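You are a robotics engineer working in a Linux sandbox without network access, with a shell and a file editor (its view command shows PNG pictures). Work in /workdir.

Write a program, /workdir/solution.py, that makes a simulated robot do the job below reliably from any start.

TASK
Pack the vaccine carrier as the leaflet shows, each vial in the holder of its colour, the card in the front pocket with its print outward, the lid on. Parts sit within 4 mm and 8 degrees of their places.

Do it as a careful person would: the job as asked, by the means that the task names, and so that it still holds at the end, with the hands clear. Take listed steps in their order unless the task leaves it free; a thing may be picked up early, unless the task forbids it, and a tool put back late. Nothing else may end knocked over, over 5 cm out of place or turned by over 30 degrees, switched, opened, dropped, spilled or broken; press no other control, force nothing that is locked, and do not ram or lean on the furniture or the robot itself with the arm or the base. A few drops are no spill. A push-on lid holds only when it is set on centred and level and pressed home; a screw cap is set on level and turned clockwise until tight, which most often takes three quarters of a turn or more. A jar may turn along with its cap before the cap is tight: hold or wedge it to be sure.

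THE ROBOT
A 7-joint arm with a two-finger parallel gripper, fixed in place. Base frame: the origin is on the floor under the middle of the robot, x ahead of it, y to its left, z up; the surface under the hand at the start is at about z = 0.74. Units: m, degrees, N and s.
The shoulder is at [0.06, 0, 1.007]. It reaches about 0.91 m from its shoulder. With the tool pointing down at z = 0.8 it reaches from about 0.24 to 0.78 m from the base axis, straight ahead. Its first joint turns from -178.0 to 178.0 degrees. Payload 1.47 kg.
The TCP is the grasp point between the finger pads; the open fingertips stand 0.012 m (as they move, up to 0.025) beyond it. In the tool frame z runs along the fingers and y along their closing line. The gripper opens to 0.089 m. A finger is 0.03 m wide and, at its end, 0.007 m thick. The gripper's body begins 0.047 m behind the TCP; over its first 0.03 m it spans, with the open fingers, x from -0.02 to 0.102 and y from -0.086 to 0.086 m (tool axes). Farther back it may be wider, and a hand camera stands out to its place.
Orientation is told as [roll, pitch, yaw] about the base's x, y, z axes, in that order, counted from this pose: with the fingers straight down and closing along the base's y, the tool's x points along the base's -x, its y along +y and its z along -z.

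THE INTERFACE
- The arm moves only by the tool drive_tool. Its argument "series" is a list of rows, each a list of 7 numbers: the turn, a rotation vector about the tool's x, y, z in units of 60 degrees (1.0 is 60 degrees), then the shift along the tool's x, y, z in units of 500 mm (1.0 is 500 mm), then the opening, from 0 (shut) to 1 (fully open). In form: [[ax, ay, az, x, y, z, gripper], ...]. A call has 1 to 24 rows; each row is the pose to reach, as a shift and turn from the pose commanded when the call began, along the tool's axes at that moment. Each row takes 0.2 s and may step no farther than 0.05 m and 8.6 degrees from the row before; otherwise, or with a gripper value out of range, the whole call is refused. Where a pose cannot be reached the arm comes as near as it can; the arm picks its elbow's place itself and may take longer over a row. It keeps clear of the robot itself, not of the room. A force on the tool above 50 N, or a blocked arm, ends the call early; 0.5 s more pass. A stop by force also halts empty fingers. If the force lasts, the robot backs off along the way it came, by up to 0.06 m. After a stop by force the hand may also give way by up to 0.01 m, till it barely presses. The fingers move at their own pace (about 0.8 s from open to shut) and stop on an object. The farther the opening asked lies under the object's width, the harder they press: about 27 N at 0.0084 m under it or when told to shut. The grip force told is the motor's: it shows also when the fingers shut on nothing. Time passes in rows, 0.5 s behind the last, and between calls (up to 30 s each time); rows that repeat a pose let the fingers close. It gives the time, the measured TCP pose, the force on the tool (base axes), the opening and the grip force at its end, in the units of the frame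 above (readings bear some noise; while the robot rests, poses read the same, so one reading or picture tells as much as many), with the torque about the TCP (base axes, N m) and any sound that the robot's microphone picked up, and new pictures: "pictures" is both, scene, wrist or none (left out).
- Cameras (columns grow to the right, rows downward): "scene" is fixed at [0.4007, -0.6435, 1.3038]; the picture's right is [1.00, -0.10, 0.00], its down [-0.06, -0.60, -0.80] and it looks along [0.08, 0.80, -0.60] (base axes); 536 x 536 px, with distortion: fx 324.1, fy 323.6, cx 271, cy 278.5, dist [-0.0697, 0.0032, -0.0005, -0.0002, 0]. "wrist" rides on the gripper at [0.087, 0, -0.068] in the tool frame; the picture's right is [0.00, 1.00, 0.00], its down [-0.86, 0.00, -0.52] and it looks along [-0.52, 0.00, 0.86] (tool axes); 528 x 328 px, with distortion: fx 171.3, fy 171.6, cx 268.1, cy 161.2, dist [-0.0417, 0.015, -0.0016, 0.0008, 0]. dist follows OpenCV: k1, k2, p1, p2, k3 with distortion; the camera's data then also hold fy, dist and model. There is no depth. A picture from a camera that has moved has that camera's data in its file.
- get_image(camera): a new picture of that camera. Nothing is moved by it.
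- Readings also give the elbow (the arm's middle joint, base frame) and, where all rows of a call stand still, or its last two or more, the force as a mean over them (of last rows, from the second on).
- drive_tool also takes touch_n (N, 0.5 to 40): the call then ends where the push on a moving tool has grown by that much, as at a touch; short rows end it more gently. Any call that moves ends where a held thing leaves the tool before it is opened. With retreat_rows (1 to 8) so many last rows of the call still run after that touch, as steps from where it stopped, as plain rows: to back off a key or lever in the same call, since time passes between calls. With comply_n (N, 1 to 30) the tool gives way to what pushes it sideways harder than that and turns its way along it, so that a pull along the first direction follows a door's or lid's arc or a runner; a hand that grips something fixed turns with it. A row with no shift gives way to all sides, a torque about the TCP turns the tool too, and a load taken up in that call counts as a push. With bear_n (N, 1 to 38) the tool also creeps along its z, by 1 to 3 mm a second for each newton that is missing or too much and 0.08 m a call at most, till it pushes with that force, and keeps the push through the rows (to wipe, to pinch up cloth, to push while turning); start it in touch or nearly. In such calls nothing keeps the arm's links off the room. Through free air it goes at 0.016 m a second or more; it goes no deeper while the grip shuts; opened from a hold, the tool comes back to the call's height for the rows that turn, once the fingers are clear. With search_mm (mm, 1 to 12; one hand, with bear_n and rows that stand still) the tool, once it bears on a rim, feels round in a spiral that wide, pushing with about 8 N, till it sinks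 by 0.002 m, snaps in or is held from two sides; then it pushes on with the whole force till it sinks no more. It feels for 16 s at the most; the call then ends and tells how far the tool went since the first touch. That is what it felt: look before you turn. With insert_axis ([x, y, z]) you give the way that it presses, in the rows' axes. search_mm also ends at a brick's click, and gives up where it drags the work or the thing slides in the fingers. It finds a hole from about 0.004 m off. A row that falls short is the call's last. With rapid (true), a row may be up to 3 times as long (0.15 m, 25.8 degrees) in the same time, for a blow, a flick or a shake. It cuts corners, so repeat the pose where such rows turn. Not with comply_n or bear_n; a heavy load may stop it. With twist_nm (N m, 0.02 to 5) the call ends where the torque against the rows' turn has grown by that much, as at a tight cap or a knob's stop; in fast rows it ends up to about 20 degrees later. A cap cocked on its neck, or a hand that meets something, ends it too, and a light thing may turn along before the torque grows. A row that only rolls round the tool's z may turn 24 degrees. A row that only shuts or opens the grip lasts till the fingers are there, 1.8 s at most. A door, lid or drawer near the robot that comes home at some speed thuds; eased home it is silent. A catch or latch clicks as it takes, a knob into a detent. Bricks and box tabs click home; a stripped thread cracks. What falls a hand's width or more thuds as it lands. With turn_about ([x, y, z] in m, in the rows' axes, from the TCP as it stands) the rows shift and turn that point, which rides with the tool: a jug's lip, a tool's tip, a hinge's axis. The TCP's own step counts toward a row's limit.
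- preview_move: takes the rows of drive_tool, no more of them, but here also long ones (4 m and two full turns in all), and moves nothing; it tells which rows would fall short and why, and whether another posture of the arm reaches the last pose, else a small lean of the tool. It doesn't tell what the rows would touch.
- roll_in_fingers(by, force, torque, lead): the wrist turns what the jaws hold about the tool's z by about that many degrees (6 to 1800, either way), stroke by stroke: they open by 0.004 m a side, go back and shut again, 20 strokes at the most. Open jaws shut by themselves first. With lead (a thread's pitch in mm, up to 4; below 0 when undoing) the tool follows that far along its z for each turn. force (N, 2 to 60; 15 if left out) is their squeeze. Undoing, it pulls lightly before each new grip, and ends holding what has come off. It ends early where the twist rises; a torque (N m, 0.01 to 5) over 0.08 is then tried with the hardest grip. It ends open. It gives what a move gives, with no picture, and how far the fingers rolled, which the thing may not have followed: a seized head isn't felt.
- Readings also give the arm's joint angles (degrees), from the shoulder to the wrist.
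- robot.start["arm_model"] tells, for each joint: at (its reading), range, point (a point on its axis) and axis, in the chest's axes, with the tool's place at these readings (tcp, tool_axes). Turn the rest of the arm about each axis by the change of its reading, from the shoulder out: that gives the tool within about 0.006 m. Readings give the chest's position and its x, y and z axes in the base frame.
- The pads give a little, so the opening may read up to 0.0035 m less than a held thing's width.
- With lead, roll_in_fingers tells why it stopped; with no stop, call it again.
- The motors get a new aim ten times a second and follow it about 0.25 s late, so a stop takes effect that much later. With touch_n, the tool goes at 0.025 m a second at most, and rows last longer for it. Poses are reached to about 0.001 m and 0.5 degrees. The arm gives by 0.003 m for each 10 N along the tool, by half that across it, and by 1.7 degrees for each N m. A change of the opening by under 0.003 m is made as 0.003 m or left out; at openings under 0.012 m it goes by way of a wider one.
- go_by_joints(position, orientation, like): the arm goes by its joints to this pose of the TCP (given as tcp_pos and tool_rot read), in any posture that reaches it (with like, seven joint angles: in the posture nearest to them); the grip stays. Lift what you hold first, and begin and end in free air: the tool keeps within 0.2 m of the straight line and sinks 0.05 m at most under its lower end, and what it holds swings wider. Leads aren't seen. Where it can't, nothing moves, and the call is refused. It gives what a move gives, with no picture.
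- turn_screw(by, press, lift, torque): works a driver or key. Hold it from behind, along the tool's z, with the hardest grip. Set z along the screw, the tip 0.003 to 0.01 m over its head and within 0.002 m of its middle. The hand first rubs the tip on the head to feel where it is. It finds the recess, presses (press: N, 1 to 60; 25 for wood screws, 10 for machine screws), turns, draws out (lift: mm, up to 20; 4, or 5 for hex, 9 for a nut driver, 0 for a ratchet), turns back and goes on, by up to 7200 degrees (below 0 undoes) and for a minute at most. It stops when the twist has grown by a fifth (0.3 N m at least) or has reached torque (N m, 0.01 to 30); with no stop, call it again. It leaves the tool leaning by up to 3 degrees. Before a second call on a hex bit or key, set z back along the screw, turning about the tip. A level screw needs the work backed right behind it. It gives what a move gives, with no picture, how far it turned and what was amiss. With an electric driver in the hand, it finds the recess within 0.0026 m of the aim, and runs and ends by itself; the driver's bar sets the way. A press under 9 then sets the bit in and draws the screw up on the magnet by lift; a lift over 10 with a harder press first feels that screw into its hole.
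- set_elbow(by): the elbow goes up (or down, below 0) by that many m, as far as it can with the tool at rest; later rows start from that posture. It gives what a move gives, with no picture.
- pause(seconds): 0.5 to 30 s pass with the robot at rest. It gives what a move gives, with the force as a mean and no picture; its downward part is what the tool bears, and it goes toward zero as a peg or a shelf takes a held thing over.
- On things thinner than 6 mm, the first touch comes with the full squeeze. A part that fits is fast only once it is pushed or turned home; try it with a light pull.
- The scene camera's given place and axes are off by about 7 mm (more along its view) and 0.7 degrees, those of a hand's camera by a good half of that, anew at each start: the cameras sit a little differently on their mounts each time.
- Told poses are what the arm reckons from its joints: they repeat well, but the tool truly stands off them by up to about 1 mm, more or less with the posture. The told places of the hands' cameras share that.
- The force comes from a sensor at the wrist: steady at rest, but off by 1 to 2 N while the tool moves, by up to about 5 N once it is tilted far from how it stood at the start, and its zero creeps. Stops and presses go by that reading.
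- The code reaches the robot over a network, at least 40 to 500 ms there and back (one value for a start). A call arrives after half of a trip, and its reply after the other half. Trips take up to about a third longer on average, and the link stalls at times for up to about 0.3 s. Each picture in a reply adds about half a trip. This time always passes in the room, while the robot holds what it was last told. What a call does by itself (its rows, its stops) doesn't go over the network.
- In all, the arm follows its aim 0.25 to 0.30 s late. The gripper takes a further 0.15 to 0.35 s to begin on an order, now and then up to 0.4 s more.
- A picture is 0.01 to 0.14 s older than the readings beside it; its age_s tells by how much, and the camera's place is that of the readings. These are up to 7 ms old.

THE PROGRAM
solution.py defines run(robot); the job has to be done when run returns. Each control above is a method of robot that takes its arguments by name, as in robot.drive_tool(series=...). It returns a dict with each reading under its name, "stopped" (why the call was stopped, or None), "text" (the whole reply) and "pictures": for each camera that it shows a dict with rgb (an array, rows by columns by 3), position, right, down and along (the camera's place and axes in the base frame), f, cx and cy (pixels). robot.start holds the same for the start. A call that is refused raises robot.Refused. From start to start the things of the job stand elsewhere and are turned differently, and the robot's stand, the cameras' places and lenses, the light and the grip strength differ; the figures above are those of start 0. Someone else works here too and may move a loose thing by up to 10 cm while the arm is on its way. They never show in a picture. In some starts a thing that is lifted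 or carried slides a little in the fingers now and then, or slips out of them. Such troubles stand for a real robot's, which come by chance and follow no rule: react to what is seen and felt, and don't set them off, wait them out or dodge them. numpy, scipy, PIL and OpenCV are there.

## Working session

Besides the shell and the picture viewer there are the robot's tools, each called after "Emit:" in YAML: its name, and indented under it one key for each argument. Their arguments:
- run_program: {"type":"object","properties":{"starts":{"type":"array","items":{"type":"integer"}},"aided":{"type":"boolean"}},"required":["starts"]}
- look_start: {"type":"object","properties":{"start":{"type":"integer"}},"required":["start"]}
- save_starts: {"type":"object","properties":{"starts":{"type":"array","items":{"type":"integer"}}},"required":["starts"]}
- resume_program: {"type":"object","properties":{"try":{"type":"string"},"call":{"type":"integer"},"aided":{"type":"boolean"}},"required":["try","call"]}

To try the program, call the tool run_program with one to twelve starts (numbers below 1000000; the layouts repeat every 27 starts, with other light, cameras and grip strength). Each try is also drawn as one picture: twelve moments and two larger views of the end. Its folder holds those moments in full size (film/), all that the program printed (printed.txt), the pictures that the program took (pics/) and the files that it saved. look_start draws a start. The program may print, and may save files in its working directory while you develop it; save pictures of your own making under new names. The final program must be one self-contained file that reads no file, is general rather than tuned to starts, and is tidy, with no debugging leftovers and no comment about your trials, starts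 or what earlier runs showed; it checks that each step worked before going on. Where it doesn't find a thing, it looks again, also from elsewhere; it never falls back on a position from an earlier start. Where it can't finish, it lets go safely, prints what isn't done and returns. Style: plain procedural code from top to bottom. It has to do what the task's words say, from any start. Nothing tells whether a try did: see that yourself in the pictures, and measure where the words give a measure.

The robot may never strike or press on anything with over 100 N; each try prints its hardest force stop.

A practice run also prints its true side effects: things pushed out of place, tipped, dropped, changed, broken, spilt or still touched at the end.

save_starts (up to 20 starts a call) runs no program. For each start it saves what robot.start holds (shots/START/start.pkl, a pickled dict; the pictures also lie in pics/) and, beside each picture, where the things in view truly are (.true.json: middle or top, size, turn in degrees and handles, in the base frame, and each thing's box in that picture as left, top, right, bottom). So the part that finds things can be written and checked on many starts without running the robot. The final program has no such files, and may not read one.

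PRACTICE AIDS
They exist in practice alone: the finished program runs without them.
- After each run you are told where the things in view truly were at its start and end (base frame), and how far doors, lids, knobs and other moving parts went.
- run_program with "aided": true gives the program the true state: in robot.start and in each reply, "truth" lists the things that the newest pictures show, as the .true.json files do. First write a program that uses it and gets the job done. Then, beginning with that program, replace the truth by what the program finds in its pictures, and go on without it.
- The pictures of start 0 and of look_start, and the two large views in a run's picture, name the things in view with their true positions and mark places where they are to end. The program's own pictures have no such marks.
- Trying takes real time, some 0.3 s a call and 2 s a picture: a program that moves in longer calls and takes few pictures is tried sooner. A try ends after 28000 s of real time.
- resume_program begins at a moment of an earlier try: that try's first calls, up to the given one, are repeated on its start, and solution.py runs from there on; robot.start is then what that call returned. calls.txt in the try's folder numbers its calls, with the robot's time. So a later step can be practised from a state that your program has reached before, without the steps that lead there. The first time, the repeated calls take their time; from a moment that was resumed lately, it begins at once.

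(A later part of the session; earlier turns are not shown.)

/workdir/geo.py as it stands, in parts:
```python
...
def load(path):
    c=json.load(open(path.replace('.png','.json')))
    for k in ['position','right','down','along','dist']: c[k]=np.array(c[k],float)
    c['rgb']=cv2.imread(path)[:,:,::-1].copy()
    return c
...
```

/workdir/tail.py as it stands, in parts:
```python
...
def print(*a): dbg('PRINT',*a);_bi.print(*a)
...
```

View /workdir/v/a.png

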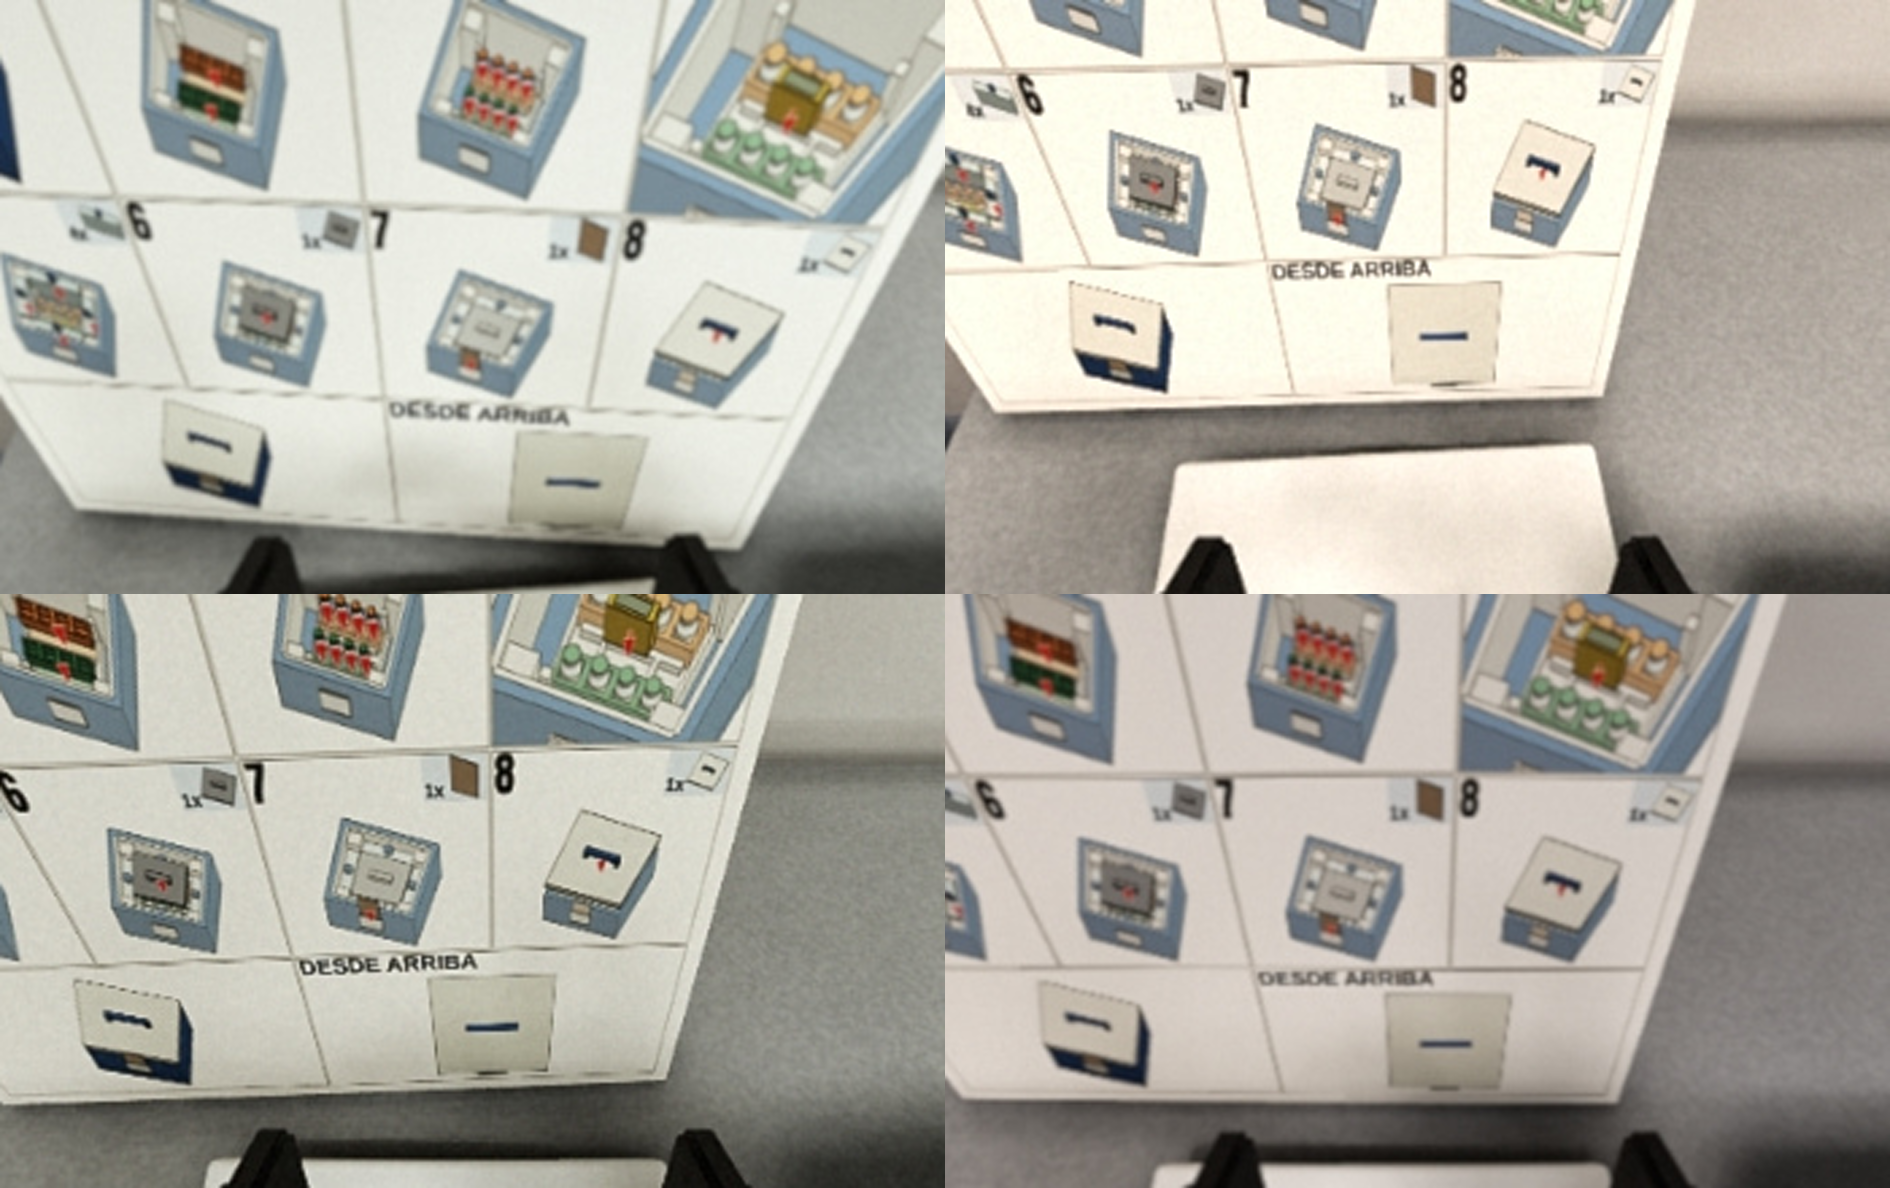

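```bash
cd /workdir && for r in 036 037 038 039 040 041 042 043 044 045 048; do ls -d runs/${r}_* 2>/dev/null; done | wc -l; cat runs/03[6-9]_*/dbg.txt runs/04[0-5]_*/dbg.txt runs/048_*/dbg.txt | grep "PRINT Setback" | sed 's/green //;s/orange //' | sort | uniq -c | sort -rn; for f in runs/03[6-9]_*/dbg.txt runs/04[0-8]_*/dbg.txt; do grep -B3 "slipped out" $f | awk -v f=$(dirname $f) '/PICKED/{p=1} /drive/{d=$0} /slipped/{match(d,/\[[^]]*\]/); print f, p?"atlift":"later", substr(d,RSTART,RLENGTH), $4,$5; p=0}'; done
```

```text
87
     13 PRINT Setback: the lid slipped out of the fingers.
     12 PRINT Setback: no single grasp takes the holder from where it stood to its place.
     11 PRINT Setback: the vial is not where it was.
      9 PRINT Setback: no vial is to be seen.
      8 PRINT Setback: the holder slipped out of the fingers.
      7 PRINT Setback: the pictures of the carrier do not agree.
      6 PRINT Setback: the lid does not go into its place.
      6 PRINT Setback: no holder is to be seen.
      5 PRINT Setback: the card slipped out of the fingers.
      4 PRINT Setback: the pack slipped out of the fingers.
      4 PRINT Setback: the pack is not where it was.
      4 PRINT Setback: the lid cannot go straight from where it stood to its place.
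      3 PRINT Setback: the holder is not where it was.
      3 PRINT Setback: the holder does not go into its place.
      3 PRINT Setback: the holder cannot be reached: the fingers met something.
      3 PRINT Setback: the cover is not where it was.
      2 PRINT Setback: the vial is not seen in its place.
      2 PRINT Setback: the arm fell short of its goal.
      2 PRINT Setback: row 11 steps farther than a row can; nothing moved.
      1 PRINT Setback: the vial slipped out of the fingers.
      1 PRINT Setback: the thermometer does not go into its place.
      1 PRINT Setback: the lid is not where it was.
      1 PRINT Setback: the lid is not seen in its place.
      1 PRINT Setback: the lid is not between the fingers as it should be.
      1 PRINT Setback: the lid is no longer where it was.
      1 PRINT Setback: the holder is not seen in its place.
      1 PRINT Setback: it found no way there; nothing moved.
runs/039_start1028 later [0.6197, 0.3348, 0.9583] lid slipped
runs/039_start1031 later [0.5301, 0.2992, 0.8341] orange holder
runs/039_start1031 later [0.5423, 0.4594, 0.8989] green holder
runs/039_start61 later [0.3965, 0.1991, 0.9457] card slipped
runs/040_start1016 later [0.5926, 0.072, 0.9701] lid slipped
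runs/040_start1016 later [0.6447, 0.3592, 0.8229] lid slipped
runs/040_start1016 later [0.6025, 0.0724, 0.9734] lid slipped
runs/040_start1016 later [0.6459, 0.3607, 0.8345] lid slipped
runs/040_start1016 later [0.6072, 0.0713, 0.9662] lid slipped
runs/040_start1019 later [0.6646, 0.1324, 0.9723] lid slipped
runs/040_start1019 later [0.754, 0.4147, 0.8352] lid slipped
runs/040_start1024 later [0.4995, 0.4965, 0.8759] orange holder
runs/040_start1024 later [0.6065, 0.1724, 0.9722] lid slipped
runs/040_start1024 later [0.6548, 0.4656, 0.8371] lid slipped
runs/040_start1024 later [0.6643, 0.4666, 0.8839] lid slipped
runs/042_start1022 later [0.7545, 0.3711, 1.0016] lid slipped
runs/042_start2004 later [0.5883, 0.0141, 0.9237] pack slipped
runs/043_start2010 later [0.5753, -0.135, 0.9142] pack slipped
runs/043_start2014 later [0.5789, 0.5291, 0.8493] green holder
runs/043_start2016 later [0.5246, -0.1351, 0.9227] pack slipped
runs/043_start2017 later [0.5929, 0.2814, 0.8276] orange holder
runs/043_start2017 later [0.5884, 0.2796, 0.8449] orange holder
runs/043_start2018 later [0.5851, 0.5351, 0.8496] green holder
runs/044_start2028 later [0.5675, -0.321, 0.9148] card slipped
runs/044_start2029 later [0.4143, -0.2647, 0.9404] card slipped
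runs/045_start2035 later [0.5423, 0.4124, 0.8762] orange holder
runs/045_start2035 later [0.4845, 0.4709, 0.8809] green vial
runs/045_start2036 later [0.7652, 0.4264, 0.8935] lid slipped
runs/048_start2042 later [0.4655, -0.3141, 0.9152] card slipped
runs/048_start2045 later [0.6867, -0.0843, 0.9469] pack slipped
runs/048_start2048 later [0.5658, -0.3141, 0.9128] card slipped
```

```bash
cd /workdir && grep -n "PRINT\|search green holder" runs/039_start1031/dbg.txt | cut -c1-150 | head -14; python3 - <<'E'
import pickle
D=pickle.load(open('/workdir/runs/039_start1031/log.pkl','rb'))
for i,l in enumerate(D['log']):
    for t in l['truth'] or []:
        if 'green vial holder' in t['name'] and t['tilt']>2: print(i,t);raise SystemExit
E
cat src/b_vision.py
```

```text
17:  search green holder [7, 6] 
25:  search green holder [9, 8] (0.5412 0.4569 0.7434 y176.0 t0.0) e1.00 c0.95 n132
37:PRINT Setback: the orange holder slipped out of the fingers.
70:PRINT Setback: the green holder slipped out of the fingers.
74:  search green holder [21, 22, 23] 
79:  search green holder [25, 24] 
80:  search green holder [27, 26] 
87:  search green holder [25, 28, 24, 30, 29] 
88:  search green holder [27, 26, 31, 32] 
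89:PRINT Setback: no green holder is to be seen.
94:  search green holder [34, 33] 
95:  search green holder [36, 35] 
102:  search green holder [34, 37, 33, 39, 38] 
103:  search green holder [36, 35, 40, 41] 
21 {'name': 'green vial holder', 'centre': [0.515, 0.458, 0.766], 'size': [0.126, 0.034, 0.028], 'yaw': -95.0, 'tilt': 57, 'foot_top_z': [0.744, 0.787]}
# ---------------------------------------------------------------- pictures

def balanced(rgb):
    """The picture without its colour cast, which is taken from its bright, nearly grey parts."""
    pixels = cv2.GaussianBlur(rgb, (0, 0), 1.5).reshape(-1, 3)
    low, high = pixels.min(1), pixels.max(1)
    white = 1 + ((low > 0.65 * high) * (high < 250) * (high / 255) ** 6) @ pixels
    return rgb * (white.max() / white)


def make_view(picture, tool, width):
    told = np.eye(4)
    told[:3] = np.array([picture[key] for key in ('right', 'down', 'along', 'position')]).T
    rgb = balanced(np.asarray(picture['rgb'], np.float32))
    return {'rgb': rgb, 'told': told, 'tool': tool, 'hand': moved(hand_boxes(width), tool),
            'hsv': cv2.cvtColor(cv2.GaussianBlur(rgb.clip(0, 255), (0, 0), 0.6), cv2.COLOR_RGB2HSV),
            'lens': (picture['f'], picture.get('fy', picture['f']), picture['cx'], picture['cy'],
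                     *picture.get('dist', np.zeros(5)))}


def camera_of(view):
    return view['told'] @ STATE['mount']


def project(view, points):
    """The pixels of base-frame points, and which of them lie in the picture."""
    fx, fy, cx, cy, k1, k2, p1, p2, k3 = view['lens']
    local = apply(inv(camera_of(view)), points)
    depth = np.maximum(local[..., 2], 1e-3)
    x, y = np.clip(local[..., 0] / depth, -3, 3), np.clip(local[..., 1] / depth, -3, 3)
    r2 = x * x + y * y
    radial = 1 + r2 * (k1 + r2 * (k2 + r2 * k3))
    u = fx * (x * radial + 2 * p1 * x * y + p2 * (r2 + 2 * x * x)) + cx
    v = fy * (y * radial + p1 * (r2 + 2 * y * y) + 2 * p2 * x * y) + cy
    rows, columns = view['rgb'].shape[:2]
    inside = (depth > 0.03) & (r2 < 3.4) & (u > 3) & (u < columns - 4) & (v > 3) & (v < rows - 4)
    return np.stack([u, v], axis=-1), inside


def sample(image, pixels, method=cv2.INTER_LINEAR):
    return cv2.remap(image, pixels.astype(np.float32), None, method, borderMode=cv2.BORDER_REPLICATE)


def coloured(hsv, colour):
    """Which pixels show the colour; where the picture is burnt out, colours pale and shift in hue."""
    chroma, burnt = hsv[..., 1] * hsv[..., 2], hsv[..., 2] > 240
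    if colour == 'plain':
        return ((hsv[..., 1] < 0.3) | (chroma < 22)) & (hsv[..., 2] > 20)
    hue, spread, saturation = HUES[colour]
    return (abs(wrap(hsv[..., 0] - hue)) < spread + 22 * burnt) & (hsv[..., 1] > saturation / (1 + burnt)) & (chroma > 9)


def visible(view, points, own, rest):
    eye = camera_of(view)[:3, 3]
    return (project(view, points)[1] & ~hidden(eye, points, view['hand'], 0.0015)
            & ~hidden(eye, points, own, 0.0005, own=True) & ~hidden(eye, points, rest, 0.001))


# ---------------------------------------------------------------- fitting a model to pictures

def steepest(rise, steps, contrast, span):
    """The step at which each row of rises peaks, rather near the middle than far out (nan: too faint)."""
    before, here, after, steps = rise[:, :-2], rise[:, 1:-1], rise[:, 2:], steps[1:-1]
    peaks = np.where((here >= before) & (here > after), here, 0)
    best = np.argmax(np.minimum(peaks, 2 * contrast[:, None]) * np.exp(-0.7 * (steps / span) ** 2), axis=1)
    a, b, c, strength = (table[np.arange(len(best)), best] for table in (before, here, after, peaks))
    offset = steps[best] + 0.125 * (a - c) / np.minimum(a - 2 * b + c, -1e-6)
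    return np.where(strength < np.maximum(3.5, 0.25 * contrast), np.nan, offset)


def trace(view, kind, pose, rest, span):
    """Looks for the picture's edges within span pixels of the model's edges that are in sight.

    Gives those edges' rows and points, each one's offset in pixels (nan if it isn't found)
    and how that offset depends on the point's place."""
    edges = MODELS[kind]['edges']
    points, turn = apply(pose, edges[:, POINT]), pose[:3, :3].T
    facing = (edges[:, FACING] @ turn * unit(camera_of(view)[:3, 3] - points)).sum(1)
    keep = (facing >= 0) & visible(view, points, moved(MODELS[kind]['boxes'], pose), rest)
    edges, points = edges[keep], points[keep]
    if not keep.any():
        return edges, points, np.zeros(0), points
    pixels = project(view, points)[0]
    slope = (project(view, points[:, None] + 1e-5 * np.eye(3))[0] - pixels[:, None]) / 1e-5
    along = unit(np.einsum('ni,nij->nj', edges[:, ALONG] @ turn, slope))
    across = along[:, ::-1] * [-1, 1]
    across *= np.sign(np.einsum('ni,nij,nj->n', edges[:, INWARD] @ turn, slope, across))[:, None]
    steps = np.arange(-span - 1.25, span + 1.3, 0.25)
    strip = pixels[:, None] + steps[:, None] * across[:, None]
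    colour = sum(sample(view['rgb'], strip + k * along[:, None], cv2.INTER_CUBIC) for k in (-1, 0, 1)) / 3
    profile, contrast = np.einsum('nsc,nc->ns', colour, edges[:, CHANNEL]), edges[:, CONTRAST]
    rise = profile[:, 4:] - profile[:, :-4]
    offset = steepest(np.where(edges[:, EITHER, None] > 0, abs(rise), rise), steps[2:-2], contrast, span)
    # In deep shade a tint hardly shows; its edge is then taken where the light falls as the colour gets purer.
    purity, light = profile / (colour.max(2) + 10), colour @ LIGHT
    fall = (light[:, :-4] - light[:, 4:]) * (purity[:, 4:] - purity[:, :-4] > 0.04)
    tinted = abs(edges[:, CHANNEL].sum(1)) < 0.01
    offset = np.where(tinted & np.isnan(offset), steepest(fall, steps[2:-2], contrast, span), offset)
    return edges, points, offset, np.einsum('nij,nj->ni', slope, across)


def levers(pivot, points, pull):
    """How the offsets change with small shifts and turns of the points in the pivot's axes."""
    pull = pull @ pivot[:3, :3]
    return np.hstack([pull, np.cross(apply(inv(pivot), points), pull)])


def fit(kind, pose, views, rest, freedom, pivot=None, spans=(3, 2, 1.5), calibrate=False):
    """Moves a model onto the pictures' edges. freedom holds the likely size of the three shifts
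    and three turns in the pivot's frame; with calibrate, the camera's mount is fitted as well.

    Gives the pose, the share of edges and of colour spots that agree, and the number of edges in sight."""
    shape = MODELS[kind]
    pivot = pose if pivot is None else pivot
    groups = int(shape['edges'][-1, GROUP]) + 1
    mount = [0.004] * 3 + [0.008] * 3 if calibrate else [0] * 6
    scale = np.hstack([freedom[:3], np.radians(freedom[3:]), mount, [0.2] * groups])
    total, start, mounted = np.zeros(len(scale)), pose, STATE['mount']
    for span in spans:
        rows, errors, seen = [], [], 0
        for view in views:
            edges, points, offset, pull = trace(view, kind, pose, rest, span)
            found = np.isfinite(offset)
            seen += len(found)
            bias = np.eye(groups)[edges[:, GROUP].astype(int)]
            rows.append(np.hstack([levers(pivot, points, pull), -levers(camera_of(view), points, pull), bias])[found])
            errors.append(offset[found])
        rows, errors = np.vstack(rows) * scale, np.hstack(errors)
        errors += rows[:, :12] @ total[:12]
        for width in np.array([3, 1.5, 1, 1]) * max(0.35, span / 5):
            weights = 1 / (1 + ((errors - rows @ total) / width) ** 2) / 0.5 ** 2
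            total = np.linalg.solve(rows.T * weights @ rows + np.eye(len(scale)), rows.T @ (weights * errors))
        pose = pivot @ nudge((total * scale)[:6]) @ inv(pivot) @ start
        STATE['mount'] = mounted @ nudge((total * scale)[6:12])
    agree = (abs(errors - rows @ total) < 0.7).sum() / max(seen, 1)
    return {'pose': pose, 'edges': agree, 'colour': colour_match(kind, pose, views, rest), 'seen': seen}


def merit(result):
    return result['edges'] * (0.5 + 0.5 * np.fmin(result['colour'], 1)) * (result['seen'] >= 10)


def best_fit(kind, poses, views, rest, freedom, pivot):
    """The best of the fits from several guesses; the first guess is the likeliest and wins a close race."""
    first = fit(kind, poses[0], views, rest, freedom, pivot)
    rival = max((fit(kind, pose, views, rest, freedom, pivot, spans=(7, 4, 2.5, 1.5)) for pose in poses), key=merit)
    return rival if merit(rival) > merit(first) + 0.17 else first


def colour_match(kind, pose, views, rest):
    """The least share, over the model's colours, of its spots in sight that show their colour (nan: none in sight)."""
    shape, matches = MODELS[kind], {}
    points = apply(pose, shape['spots'])
    for view in views:
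        if kind == 'card' and apply(inv(pose), camera_of(view)[:3, 3])[0] > -0.03:
            continue
        shown = visible(view, points, moved(shape['boxes'], pose), rest)
        hsv = sample(view['hsv'], project(view, points)[0][None], cv2.INTER_NEAREST)[0]
        for k in np.flatnonzero(shown):
            matches.setdefault(shape['colours'][k], []).append(coloured(hsv[k], shape['colours'][k]))
    return min((np.mean(hits) for hits in matches.values()), default=np.nan)


# ---------------------------------------------------------------- searching a picture

GRID = 0.002


def guesses(kind, view, middle, radius, floor, count):
    """The likeliest upright poses of a thing near a place, from a level map of one picture."""
    shape = MODELS[kind]
    edges = shape['edges'][shape['edges'][:, ALONG][:, 2] == 0]
    edges = edges[::1 + len(edges) // 90]
    size = norm(np.vstack([edges[:, POINT], shape['spots']])[:, :2], axis=1).max()
    stride, border = 1 + int(size / 0.09), int(size / GRID) + 2
    cells = np.arange(-int(radius / GRID) - border, int(radius / GRID) + border + 1) * GRID
    xs, ys = np.meshgrid(middle[0] + cells, middle[1] + cells, indexing='ij')
    inner, maps = len(cells) - 2 * border, {}

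    def level(z):
        if z not in maps:
            pixels, inside = project(view, np.stack([xs, ys, np.full_like(xs, floor + z)], axis=-1))
            rgb = sample(view['rgb'], pixels)
            maps[z] = (inside, sample(view['hsv'], pixels, cv2.INTER_NEAREST),
                       cv2.Sobel(rgb, -1, 0, 1, scale=0.25), cv2.Sobel(rgb, -1, 1, 0, scale=0.25))
        return maps[z]

    def evidence(z, colour=None, channel=None, contrast=None, either=None, sector=None):
        key = z, colour, channel, contrast, either, sector
        if key not in maps:
            inside, hsv, rise_x, rise_y = level(z)
            if colour:
                value = coloured(hsv, colour).astype(np.float32)
            else:
                cos, sin = np.float32(np.cos(sector * np.pi / 8)), np.float32(np.sin(sector * np.pi / 8))
                rise_x, rise_y = rise_x @ np.float32(channel), rise_y @ np.float32(channel)
                across, along = cos * rise_x + sin * rise_y, cos * rise_y - sin * rise_x
                value = np.clip(((abs(across) if either else across) - 0.7 * abs(along)) / contrast, 0, 1)
            maps[key] = cv2.dilate((100 * value * inside).astype(np.uint16), np.ones((stride, stride), np.uint8))
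        return maps[key]

    def window(table, point):
        i, j = border + np.rint(point[:2] / GRID).astype(int)
        return table[i:i + inner:stride, j:j + inner:stride]

    yaws = np.arange(0, shape['period'] or 1, min(8, np.degrees(1.5 * stride * GRID / size)))
    best = best_yaw = 0
    for yaw in yaws:
        turn = frame(yaw=yaw)
        inward = apply(turn, edges[:, INWARD])
        sectors = np.rint(np.arctan2(inward[:, 1], inward[:, 0]) * 8 / np.pi).astype(int) % 16
        lines = sum(window(evidence(point[2], None, tuple(row[CHANNEL]), row[CONTRAST], row[EITHER], sector), point)
                    for row, point, sector in zip(edges, apply(turn, edges[:, POINT]), sectors))
        colours = sum(window(evidence(point[2], colour), point)
                      for point, colour in zip(apply(turn, shape['spots']), shape['colours']))
        score = lines.astype(np.float32) * colours / (1e4 * len(edges) * len(shape['spots']))
        best_yaw, best = np.where(score > best, yaw, best_yaw), np.maximum(score, best)
    xs, ys, poses = window(xs, np.zeros(2)), window(ys, np.zeros(2)), []
    while len(poses) < count and best.max() > 0.1:
        peak = np.unravel_index(best.argmax(), best.shape)
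        poses.append(frame(xs[peak], ys[peak], floor, best_yaw[peak]))
        best[np.hypot(xs - xs[peak], ys - ys[peak]) < 0.015] = 0
    return poses
```

Emit:
save_starts:
  starts: [3000,3001,3002,3003,3004,3005,3006,3007,3008,3009,3010,3011,3012,3013,3014,3015,3016,3017,3018,3019]

```text
shots/3000: start.pkl, pics/000_scene.true.json, pics/000_wrist.true.json
shots/3001: start.pkl, pics/000_scene.true.json, pics/000_wrist.true.json
shots/3002: start.pkl, pics/000_scene.true.json, pics/000_wrist.true.json
shots/3003: start.pkl, pics/000_scene.true.json, pics/000_wrist.true.json
shots/3004: start.pkl, pics/000_scene.true.json, pics/000_wrist.true.json
shots/3005: start.pkl, pics/000_scene.true.json, pics/000_wrist.true.json
shots/3006: start.pkl, pics/000_scene.true.json, pics/000_wrist.true.json
shots/3007: start.pkl, pics/000_scene.true.json, pics/000_wrist.true.json
shots/3008: start.pkl, pics/000_scene.true.json, pics/000_wrist.true.json
shots/3009: start.pkl, pics/000_scene.true.json, pics/000_wrist.true.json
shots/3010: start.pkl, pics/000_scene.true.json, pics/000_wrist.true.json
shots/3011: start.pkl, pics/000_scene.true.json, pics/000_wrist.true.json
shots/3012: start.pkl, pics/000_scene.true.json, pics/000_wrist.true.json
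shots/3013: start.pkl, pics/000_scene.true.json, pics/000_wrist.true.json
shots/3014: start.pkl, pics/000_scene.true.json, pics/000_wrist.true.json
shots/3015: start.pkl, pics/000_scene.true.json, pics/000_wrist.true.json
shots/3016: start.pkl, pics/000_scene.true.json, pics/000_wrist.true.json
shots/3017: start.pkl, pics/000_scene.true.json, pics/000_wrist.true.json
shots/3018: start.pkl, pics/000_scene.true.json, pics/000_wrist.true.json
shots/3019: start.pkl, pics/000_scene.true.json, pics/000_wrist.true.json
```

```bash
cd /workdir && cat t41.py
```

```text
from dev import *
import os
out=[]
for d in sorted(glob.glob('runs/04[2-5]_*')):
    D=pickle.load(open(d+'/log.pkl','rb'))
    ims=[cv2.imdecode(l['pic']['rgb'],1)[:,:,::-1] for l in D['log'][:10]]
    clip=[(im.max(2)>=252).mean() for im in ims];mean=[im.mean() for im in ims]
    m=D['end']['mount']
    out.append((np.mean(mean),d[5:],np.round(mean).astype(int)[[0,2,4,6,8,9]].tolist(),round(np.mean(clip),2),np.round(m[:3,3]*1000,1).tolist(),np.round(Rotation.from_matrix(m[:3,:3]).as_rotvec(degrees=True),1).tolist()))
out.sort()
for o in out[:5]+out[-10:]: print(round(o[0]),*o[1:])
print(np.std([o[4]+o[5] for o in out],0),np.abs([o[4]+o[5] for o in out]).max(0))
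print([round(o[0]) for o in out])
```

Emit:
save_starts:
  starts: [3020,3021,3022,3023,3024,3025,3026,3027,3028,3029,3030,3031,3032,3033,3034,3035,3036,3037,3038,3039]

```text
shots/3020: start.pkl, pics/000_scene.true.json, pics/000_wrist.true.json
shots/3021: start.pkl, pics/000_scene.true.json, pics/000_wrist.true.json
shots/3022: start.pkl, pics/000_scene.true.json, pics/000_wrist.true.json
shots/3023: start.pkl, pics/000_scene.true.json, pics/000_wrist.true.json
shots/3024: start.pkl, pics/000_scene.true.json, pics/000_wrist.true.json
shots/3025: start.pkl, pics/000_scene.true.json, pics/000_wrist.true.json
shots/3026: start.pkl, pics/000_scene.true.json, pics/000_wrist.true.json
shots/3027: start.pkl, pics/000_scene.true.json, pics/000_wrist.true.json
shots/3028: start.pkl, pics/000_scene.true.json, pics/000_wrist.true.json
shots/3029: start.pkl, pics/000_scene.true.json, pics/000_wrist.true.json
shots/3030: start.pkl, pics/000_scene.true.json, pics/000_wrist.true.json
shots/3031: start.pkl, pics/000_scene.true.json, pics/000_wrist.true.json
shots/3032: start.pkl, pics/000_scene.true.json, pics/000_wrist.true.json
shots/3033: start.pkl, pics/000_scene.true.json, pics/000_wrist.true.json
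shots/3034: start.pkl, pics/000_scene.true.json, pics/000_wrist.true.json
shots/3035: start.pkl, pics/000_scene.true.json, pics/000_wrist.true.json
shots/3036: start.pkl, pics/000_scene.true.json, pics/000_wrist.true.json
shots/3037: start.pkl, pics/000_scene.true.json, pics/000_wrist.true.json
shots/3038: start.pkl, pics/000_scene.true.json, pics/000_wrist.true.json
shots/3039: start.pkl, pics/000_scene.true.json, pics/000_wrist.true.json
```

Emit:
save_starts:
  starts: [3040,3041,3042,3043,3044,3045,3046,3047,3048,3049,3050,3051,3052,3053,3054,3055,3056,3057,3058,3059]

```text
shots/3040: start.pkl, pics/000_scene.true.json, pics/000_wrist.true.json
shots/3041: start.pkl, pics/000_scene.true.json, pics/000_wrist.true.json
shots/3042: start.pkl, pics/000_scene.true.json, pics/000_wrist.true.json
shots/3043: start.pkl, pics/000_scene.true.json, pics/000_wrist.true.json
shots/3044: start.pkl, pics/000_scene.true.json, pics/000_wrist.true.json
shots/3045: start.pkl, pics/000_scene.true.json, pics/000_wrist.true.json
shots/3046: start.pkl, pics/000_scene.true.json, pics/000_wrist.true.json
shots/3047: start.pkl, pics/000_scene.true.json, pics/000_wrist.true.json
shots/3048: start.pkl, pics/000_scene.true.json, pics/000_wrist.true.json
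shots/3049: start.pkl, pics/000_scene.true.json, pics/000_wrist.true.json
shots/3050: start.pkl, pics/000_scene.true.json, pics/000_wrist.true.json
shots/3051: start.pkl, pics/000_scene.true.json, pics/000_wrist.true.json
shots/3052: start.pkl, pics/000_scene.true.json, pics/000_wrist.true.json
shots/3053: start.pkl, pics/000_scene.true.json, pics/000_wrist.true.json
shots/3054: start.pkl, pics/000_scene.true.json, pics/000_wrist.true.json
shots/3055: start.pkl, pics/000_scene.true.json, pics/000_wrist.true.json
shots/3056: start.pkl, pics/000_scene.true.json, pics/000_wrist.true.json
shots/3057: start.pkl, pics/000_scene.true.json, pics/000_wrist.true.json
shots/3058: start.pkl, pics/000_scene.true.json, pics/000_wrist.true.json
shots/3059: start.pkl, pics/000_scene.true.json, pics/000_wrist.true.json
```

Emit:
save_starts:
  starts: [3060,3061,3062,3063,3064,3065,3066,3067,3068,3069,3070,3071,3072,3073,3074,3075,3076,3077,3078,3079]

```text
shots/3060: start.pkl, pics/000_scene.true.json, pics/000_wrist.true.json
shots/3061: start.pkl, pics/000_scene.true.json, pics/000_wrist.true.json
shots/3062: start.pkl, pics/000_scene.true.json, pics/000_wrist.true.json
shots/3063: start.pkl, pics/000_scene.true.json, pics/000_wrist.true.json
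shots/3064: start.pkl, pics/000_scene.true.json, pics/000_wrist.true.json
shots/3065: start.pkl, pics/000_scene.true.json, pics/000_wrist.true.json
shots/3066: start.pkl, pics/000_scene.true.json, pics/000_wrist.true.json
shots/3067: start.pkl, pics/000_scene.true.json, pics/000_wrist.true.json
shots/3068: start.pkl, pics/000_scene.true.json, pics/000_wrist.true.json
shots/3069: start.pkl, pics/000_scene.true.json, pics/000_wrist.true.json
shots/3070: start.pkl, pics/000_scene.true.json, pics/000_wrist.true.json
shots/3071: start.pkl, pics/000_scene.true.json, pics/000_wrist.true.json
shots/3072: start.pkl, pics/000_scene.true.json, pics/000_wrist.true.json
shots/3073: start.pkl, pics/000_scene.true.json, pics/000_wrist.true.json
shots/3074: start.pkl, pics/000_scene.true.json, pics/000_wrist.true.json
shots/3075: start.pkl, pics/000_scene.true.json, pics/000_wrist.true.json
shots/3076: start.pkl, pics/000_scene.true.json, pics/000_wrist.true.json
shots/3077: start.pkl, pics/000_scene.true.json, pics/000_wrist.true.json
shots/3078: start.pkl, pics/000_scene.true.json, pics/000_wrist.true.json
shots/3079: start.pkl, pics/000_scene.true.json, pics/000_wrist.true.json
```

Emit:
save_starts:
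  starts: [3080,3081,3082,3083,3084,3085,3086,3087,3088,3089,3090,3091,3092,3093,3094,3095,3096,3097,3098,3099]

```text
shots/3080: start.pkl, pics/000_scene.true.json, pics/000_wrist.true.json
shots/3081: start.pkl, pics/000_scene.true.json, pics/000_wrist.true.json
shots/3082: start.pkl, pics/000_scene.true.json, pics/000_wrist.true.json
shots/3083: start.pkl, pics/000_scene.true.json, pics/000_wrist.true.json
shots/3084: start.pkl, pics/000_scene.true.json, pics/000_wrist.true.json
shots/3085: start.pkl, pics/000_scene.true.json, pics/000_wrist.true.json
shots/3086: start.pkl, pics/000_scene.true.json, pics/000_wrist.true.json
shots/3087: start.pkl, pics/000_scene.true.json, pics/000_wrist.true.json
shots/3088: start.pkl, pics/000_scene.true.json, pics/000_wrist.true.json
shots/3089: start.pkl, pics/000_scene.true.json, pics/000_wrist.true.json
shots/3090: start.pkl, pics/000_scene.true.json, pics/000_wrist.true.json
shots/3091: start.pkl, pics/000_scene.true.json, pics/000_wrist.true.json
shots/3092: start.pkl, pics/000_scene.true.json, pics/000_wrist.true.json
shots/3093: start.pkl, pics/000_scene.true.json, pics/000_wrist.true.json
shots/3094: start.pkl, pics/000_scene.true.json, pics/000_wrist.true.json
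shots/3095: start.pkl, pics/000_scene.true.json, pics/000_wrist.true.json
shots/3096: start.pkl, pics/000_scene.true.json, pics/000_wrist.true.json
shots/3097: start.pkl, pics/000_scene.true.json, pics/000_wrist.true.json
shots/3098: start.pkl, pics/000_scene.true.json, pics/000_wrist.true.json
shots/3099: start.pkl, pics/000_scene.true.json, pics/000_wrist.true.json
```

```bash
cd /workdir && cat > t49.py <<'E'
import glob,cv2,numpy as np
R={}
files={int(f.split('/')[1]):f for f in glob.glob('shots/*/pics/000_wrist.png')}
for f in glob.glob('runs/04[3-8]_*/pics/000_wrist.png'): files[int(f.split('/')[1].split('start')[1])]=f
for s,f in files.items():
    im=cv2.imread(f).astype(np.float32)[:,:,::-1];g=im.mean(2)
    px=cv2.GaussianBlur(im,(0,0),1.5).reshape(-1,3);lo,hi=px.min(1),px.max(1)
    w=((lo>.65*hi)*(hi<250)*(hi/255)**3)@px;w/=w.mean()
    gr=lambda a:np.hypot(cv2.Sobel(a,-1,1,0),cv2.Sobel(a,-1,0,1))
    sharp=np.percentile(gr(g),99.7)/np.percentile(gr(cv2.GaussianBlur(g,(0,0),2)),99.7)
    noise=np.median(abs(im-cv2.GaussianBlur(im,(0,0),2))[(g>30)&(g<240)])
    hsv=cv2.cvtColor(np.ascontiguousarray(im),cv2.COLOR_RGB2HSV);b=(abs(hsv[...,0]-218)<20)&(hsv[...,1]>.38)&(hsv[...,2]>90)
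    R[s]=dict(p=np.percentile(g[:200],70),clip=(im.max(2)>252).mean(),rb=w[0]-w[2],g=w[1]-1,sharp=sharp,noise=noise,sat=np.median(hsv[...,1][b]) if b.any() else .6)
print(len(R))
for k in 'p','clip','rb','g','sharp','noise','sat':
    o=sorted(R,key=lambda s:R[s][k]);print(k,' '.join('%d:%.2f'%(s,R[s][k]) for s in o[:5]),'| med %.2f |'%R[o[len(o)//2]][k],' '.join('%d:%.2f'%(s,R[s][k]) for s in o[-8:]))
E
python3 t49.py
```

```text
233
p 3098:96.67 1022:98.67 3015:103.33 3068:107.00 1004:111.33 | med 147.00 | 2046:187.33 3025:188.00 3076:189.00 1001:189.67 21:194.00 3084:197.67 2042:217.00 2037:227.33
clip 3068:0.00 1039:0.00 3001:0.00 3055:0.00 23:0.00 | med 0.00 | 27:0.05 1028:0.06 3065:0.06 1024:0.06 3084:0.08 3080:0.08 2042:0.21 2037:0.36
rb 1058:-0.19 3092:-0.19 1002:-0.13 3035:-0.13 3064:-0.12 | med 0.03 | 3024:0.16 2025:0.16 3052:0.16 3098:0.17 3083:0.17 1024:0.18 61:0.21 1031:0.23
g 2019:-0.03 14:-0.02 1040:-0.02 2013:-0.01 1031:-0.01 | med 0.01 | 1000:0.02 1029:0.02 3066:0.02 2038:0.03 3030:0.03 3023:0.03 1053:0.03 3092:0.04
sharp 3098:1.64 3010:1.70 2043:1.72 1002:1.73 1005:1.74 | med 2.23 | 20:2.70 1050:2.70 28:2.72 2015:2.73 1016:2.74 2044:2.80 2047:2.82 1035:2.84
noise 3077:1.36 1019:1.53 3062:1.56 25:1.57 2043:1.57 | med 2.26 | 3023:3.03 3065:3.08 3008:3.08 1028:3.15 3096:3.19 3087:3.29 2037:3.39 1016:3.47
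sat 1015:0.43 3087:0.49 2013:0.50 2021:0.50 1023:0.52 | med 0.68 | 3050:0.75 1003:0.76 1021:0.76 3000:0.76 3033:0.77 3069:0.77 2051:0.78 3092:0.79
```

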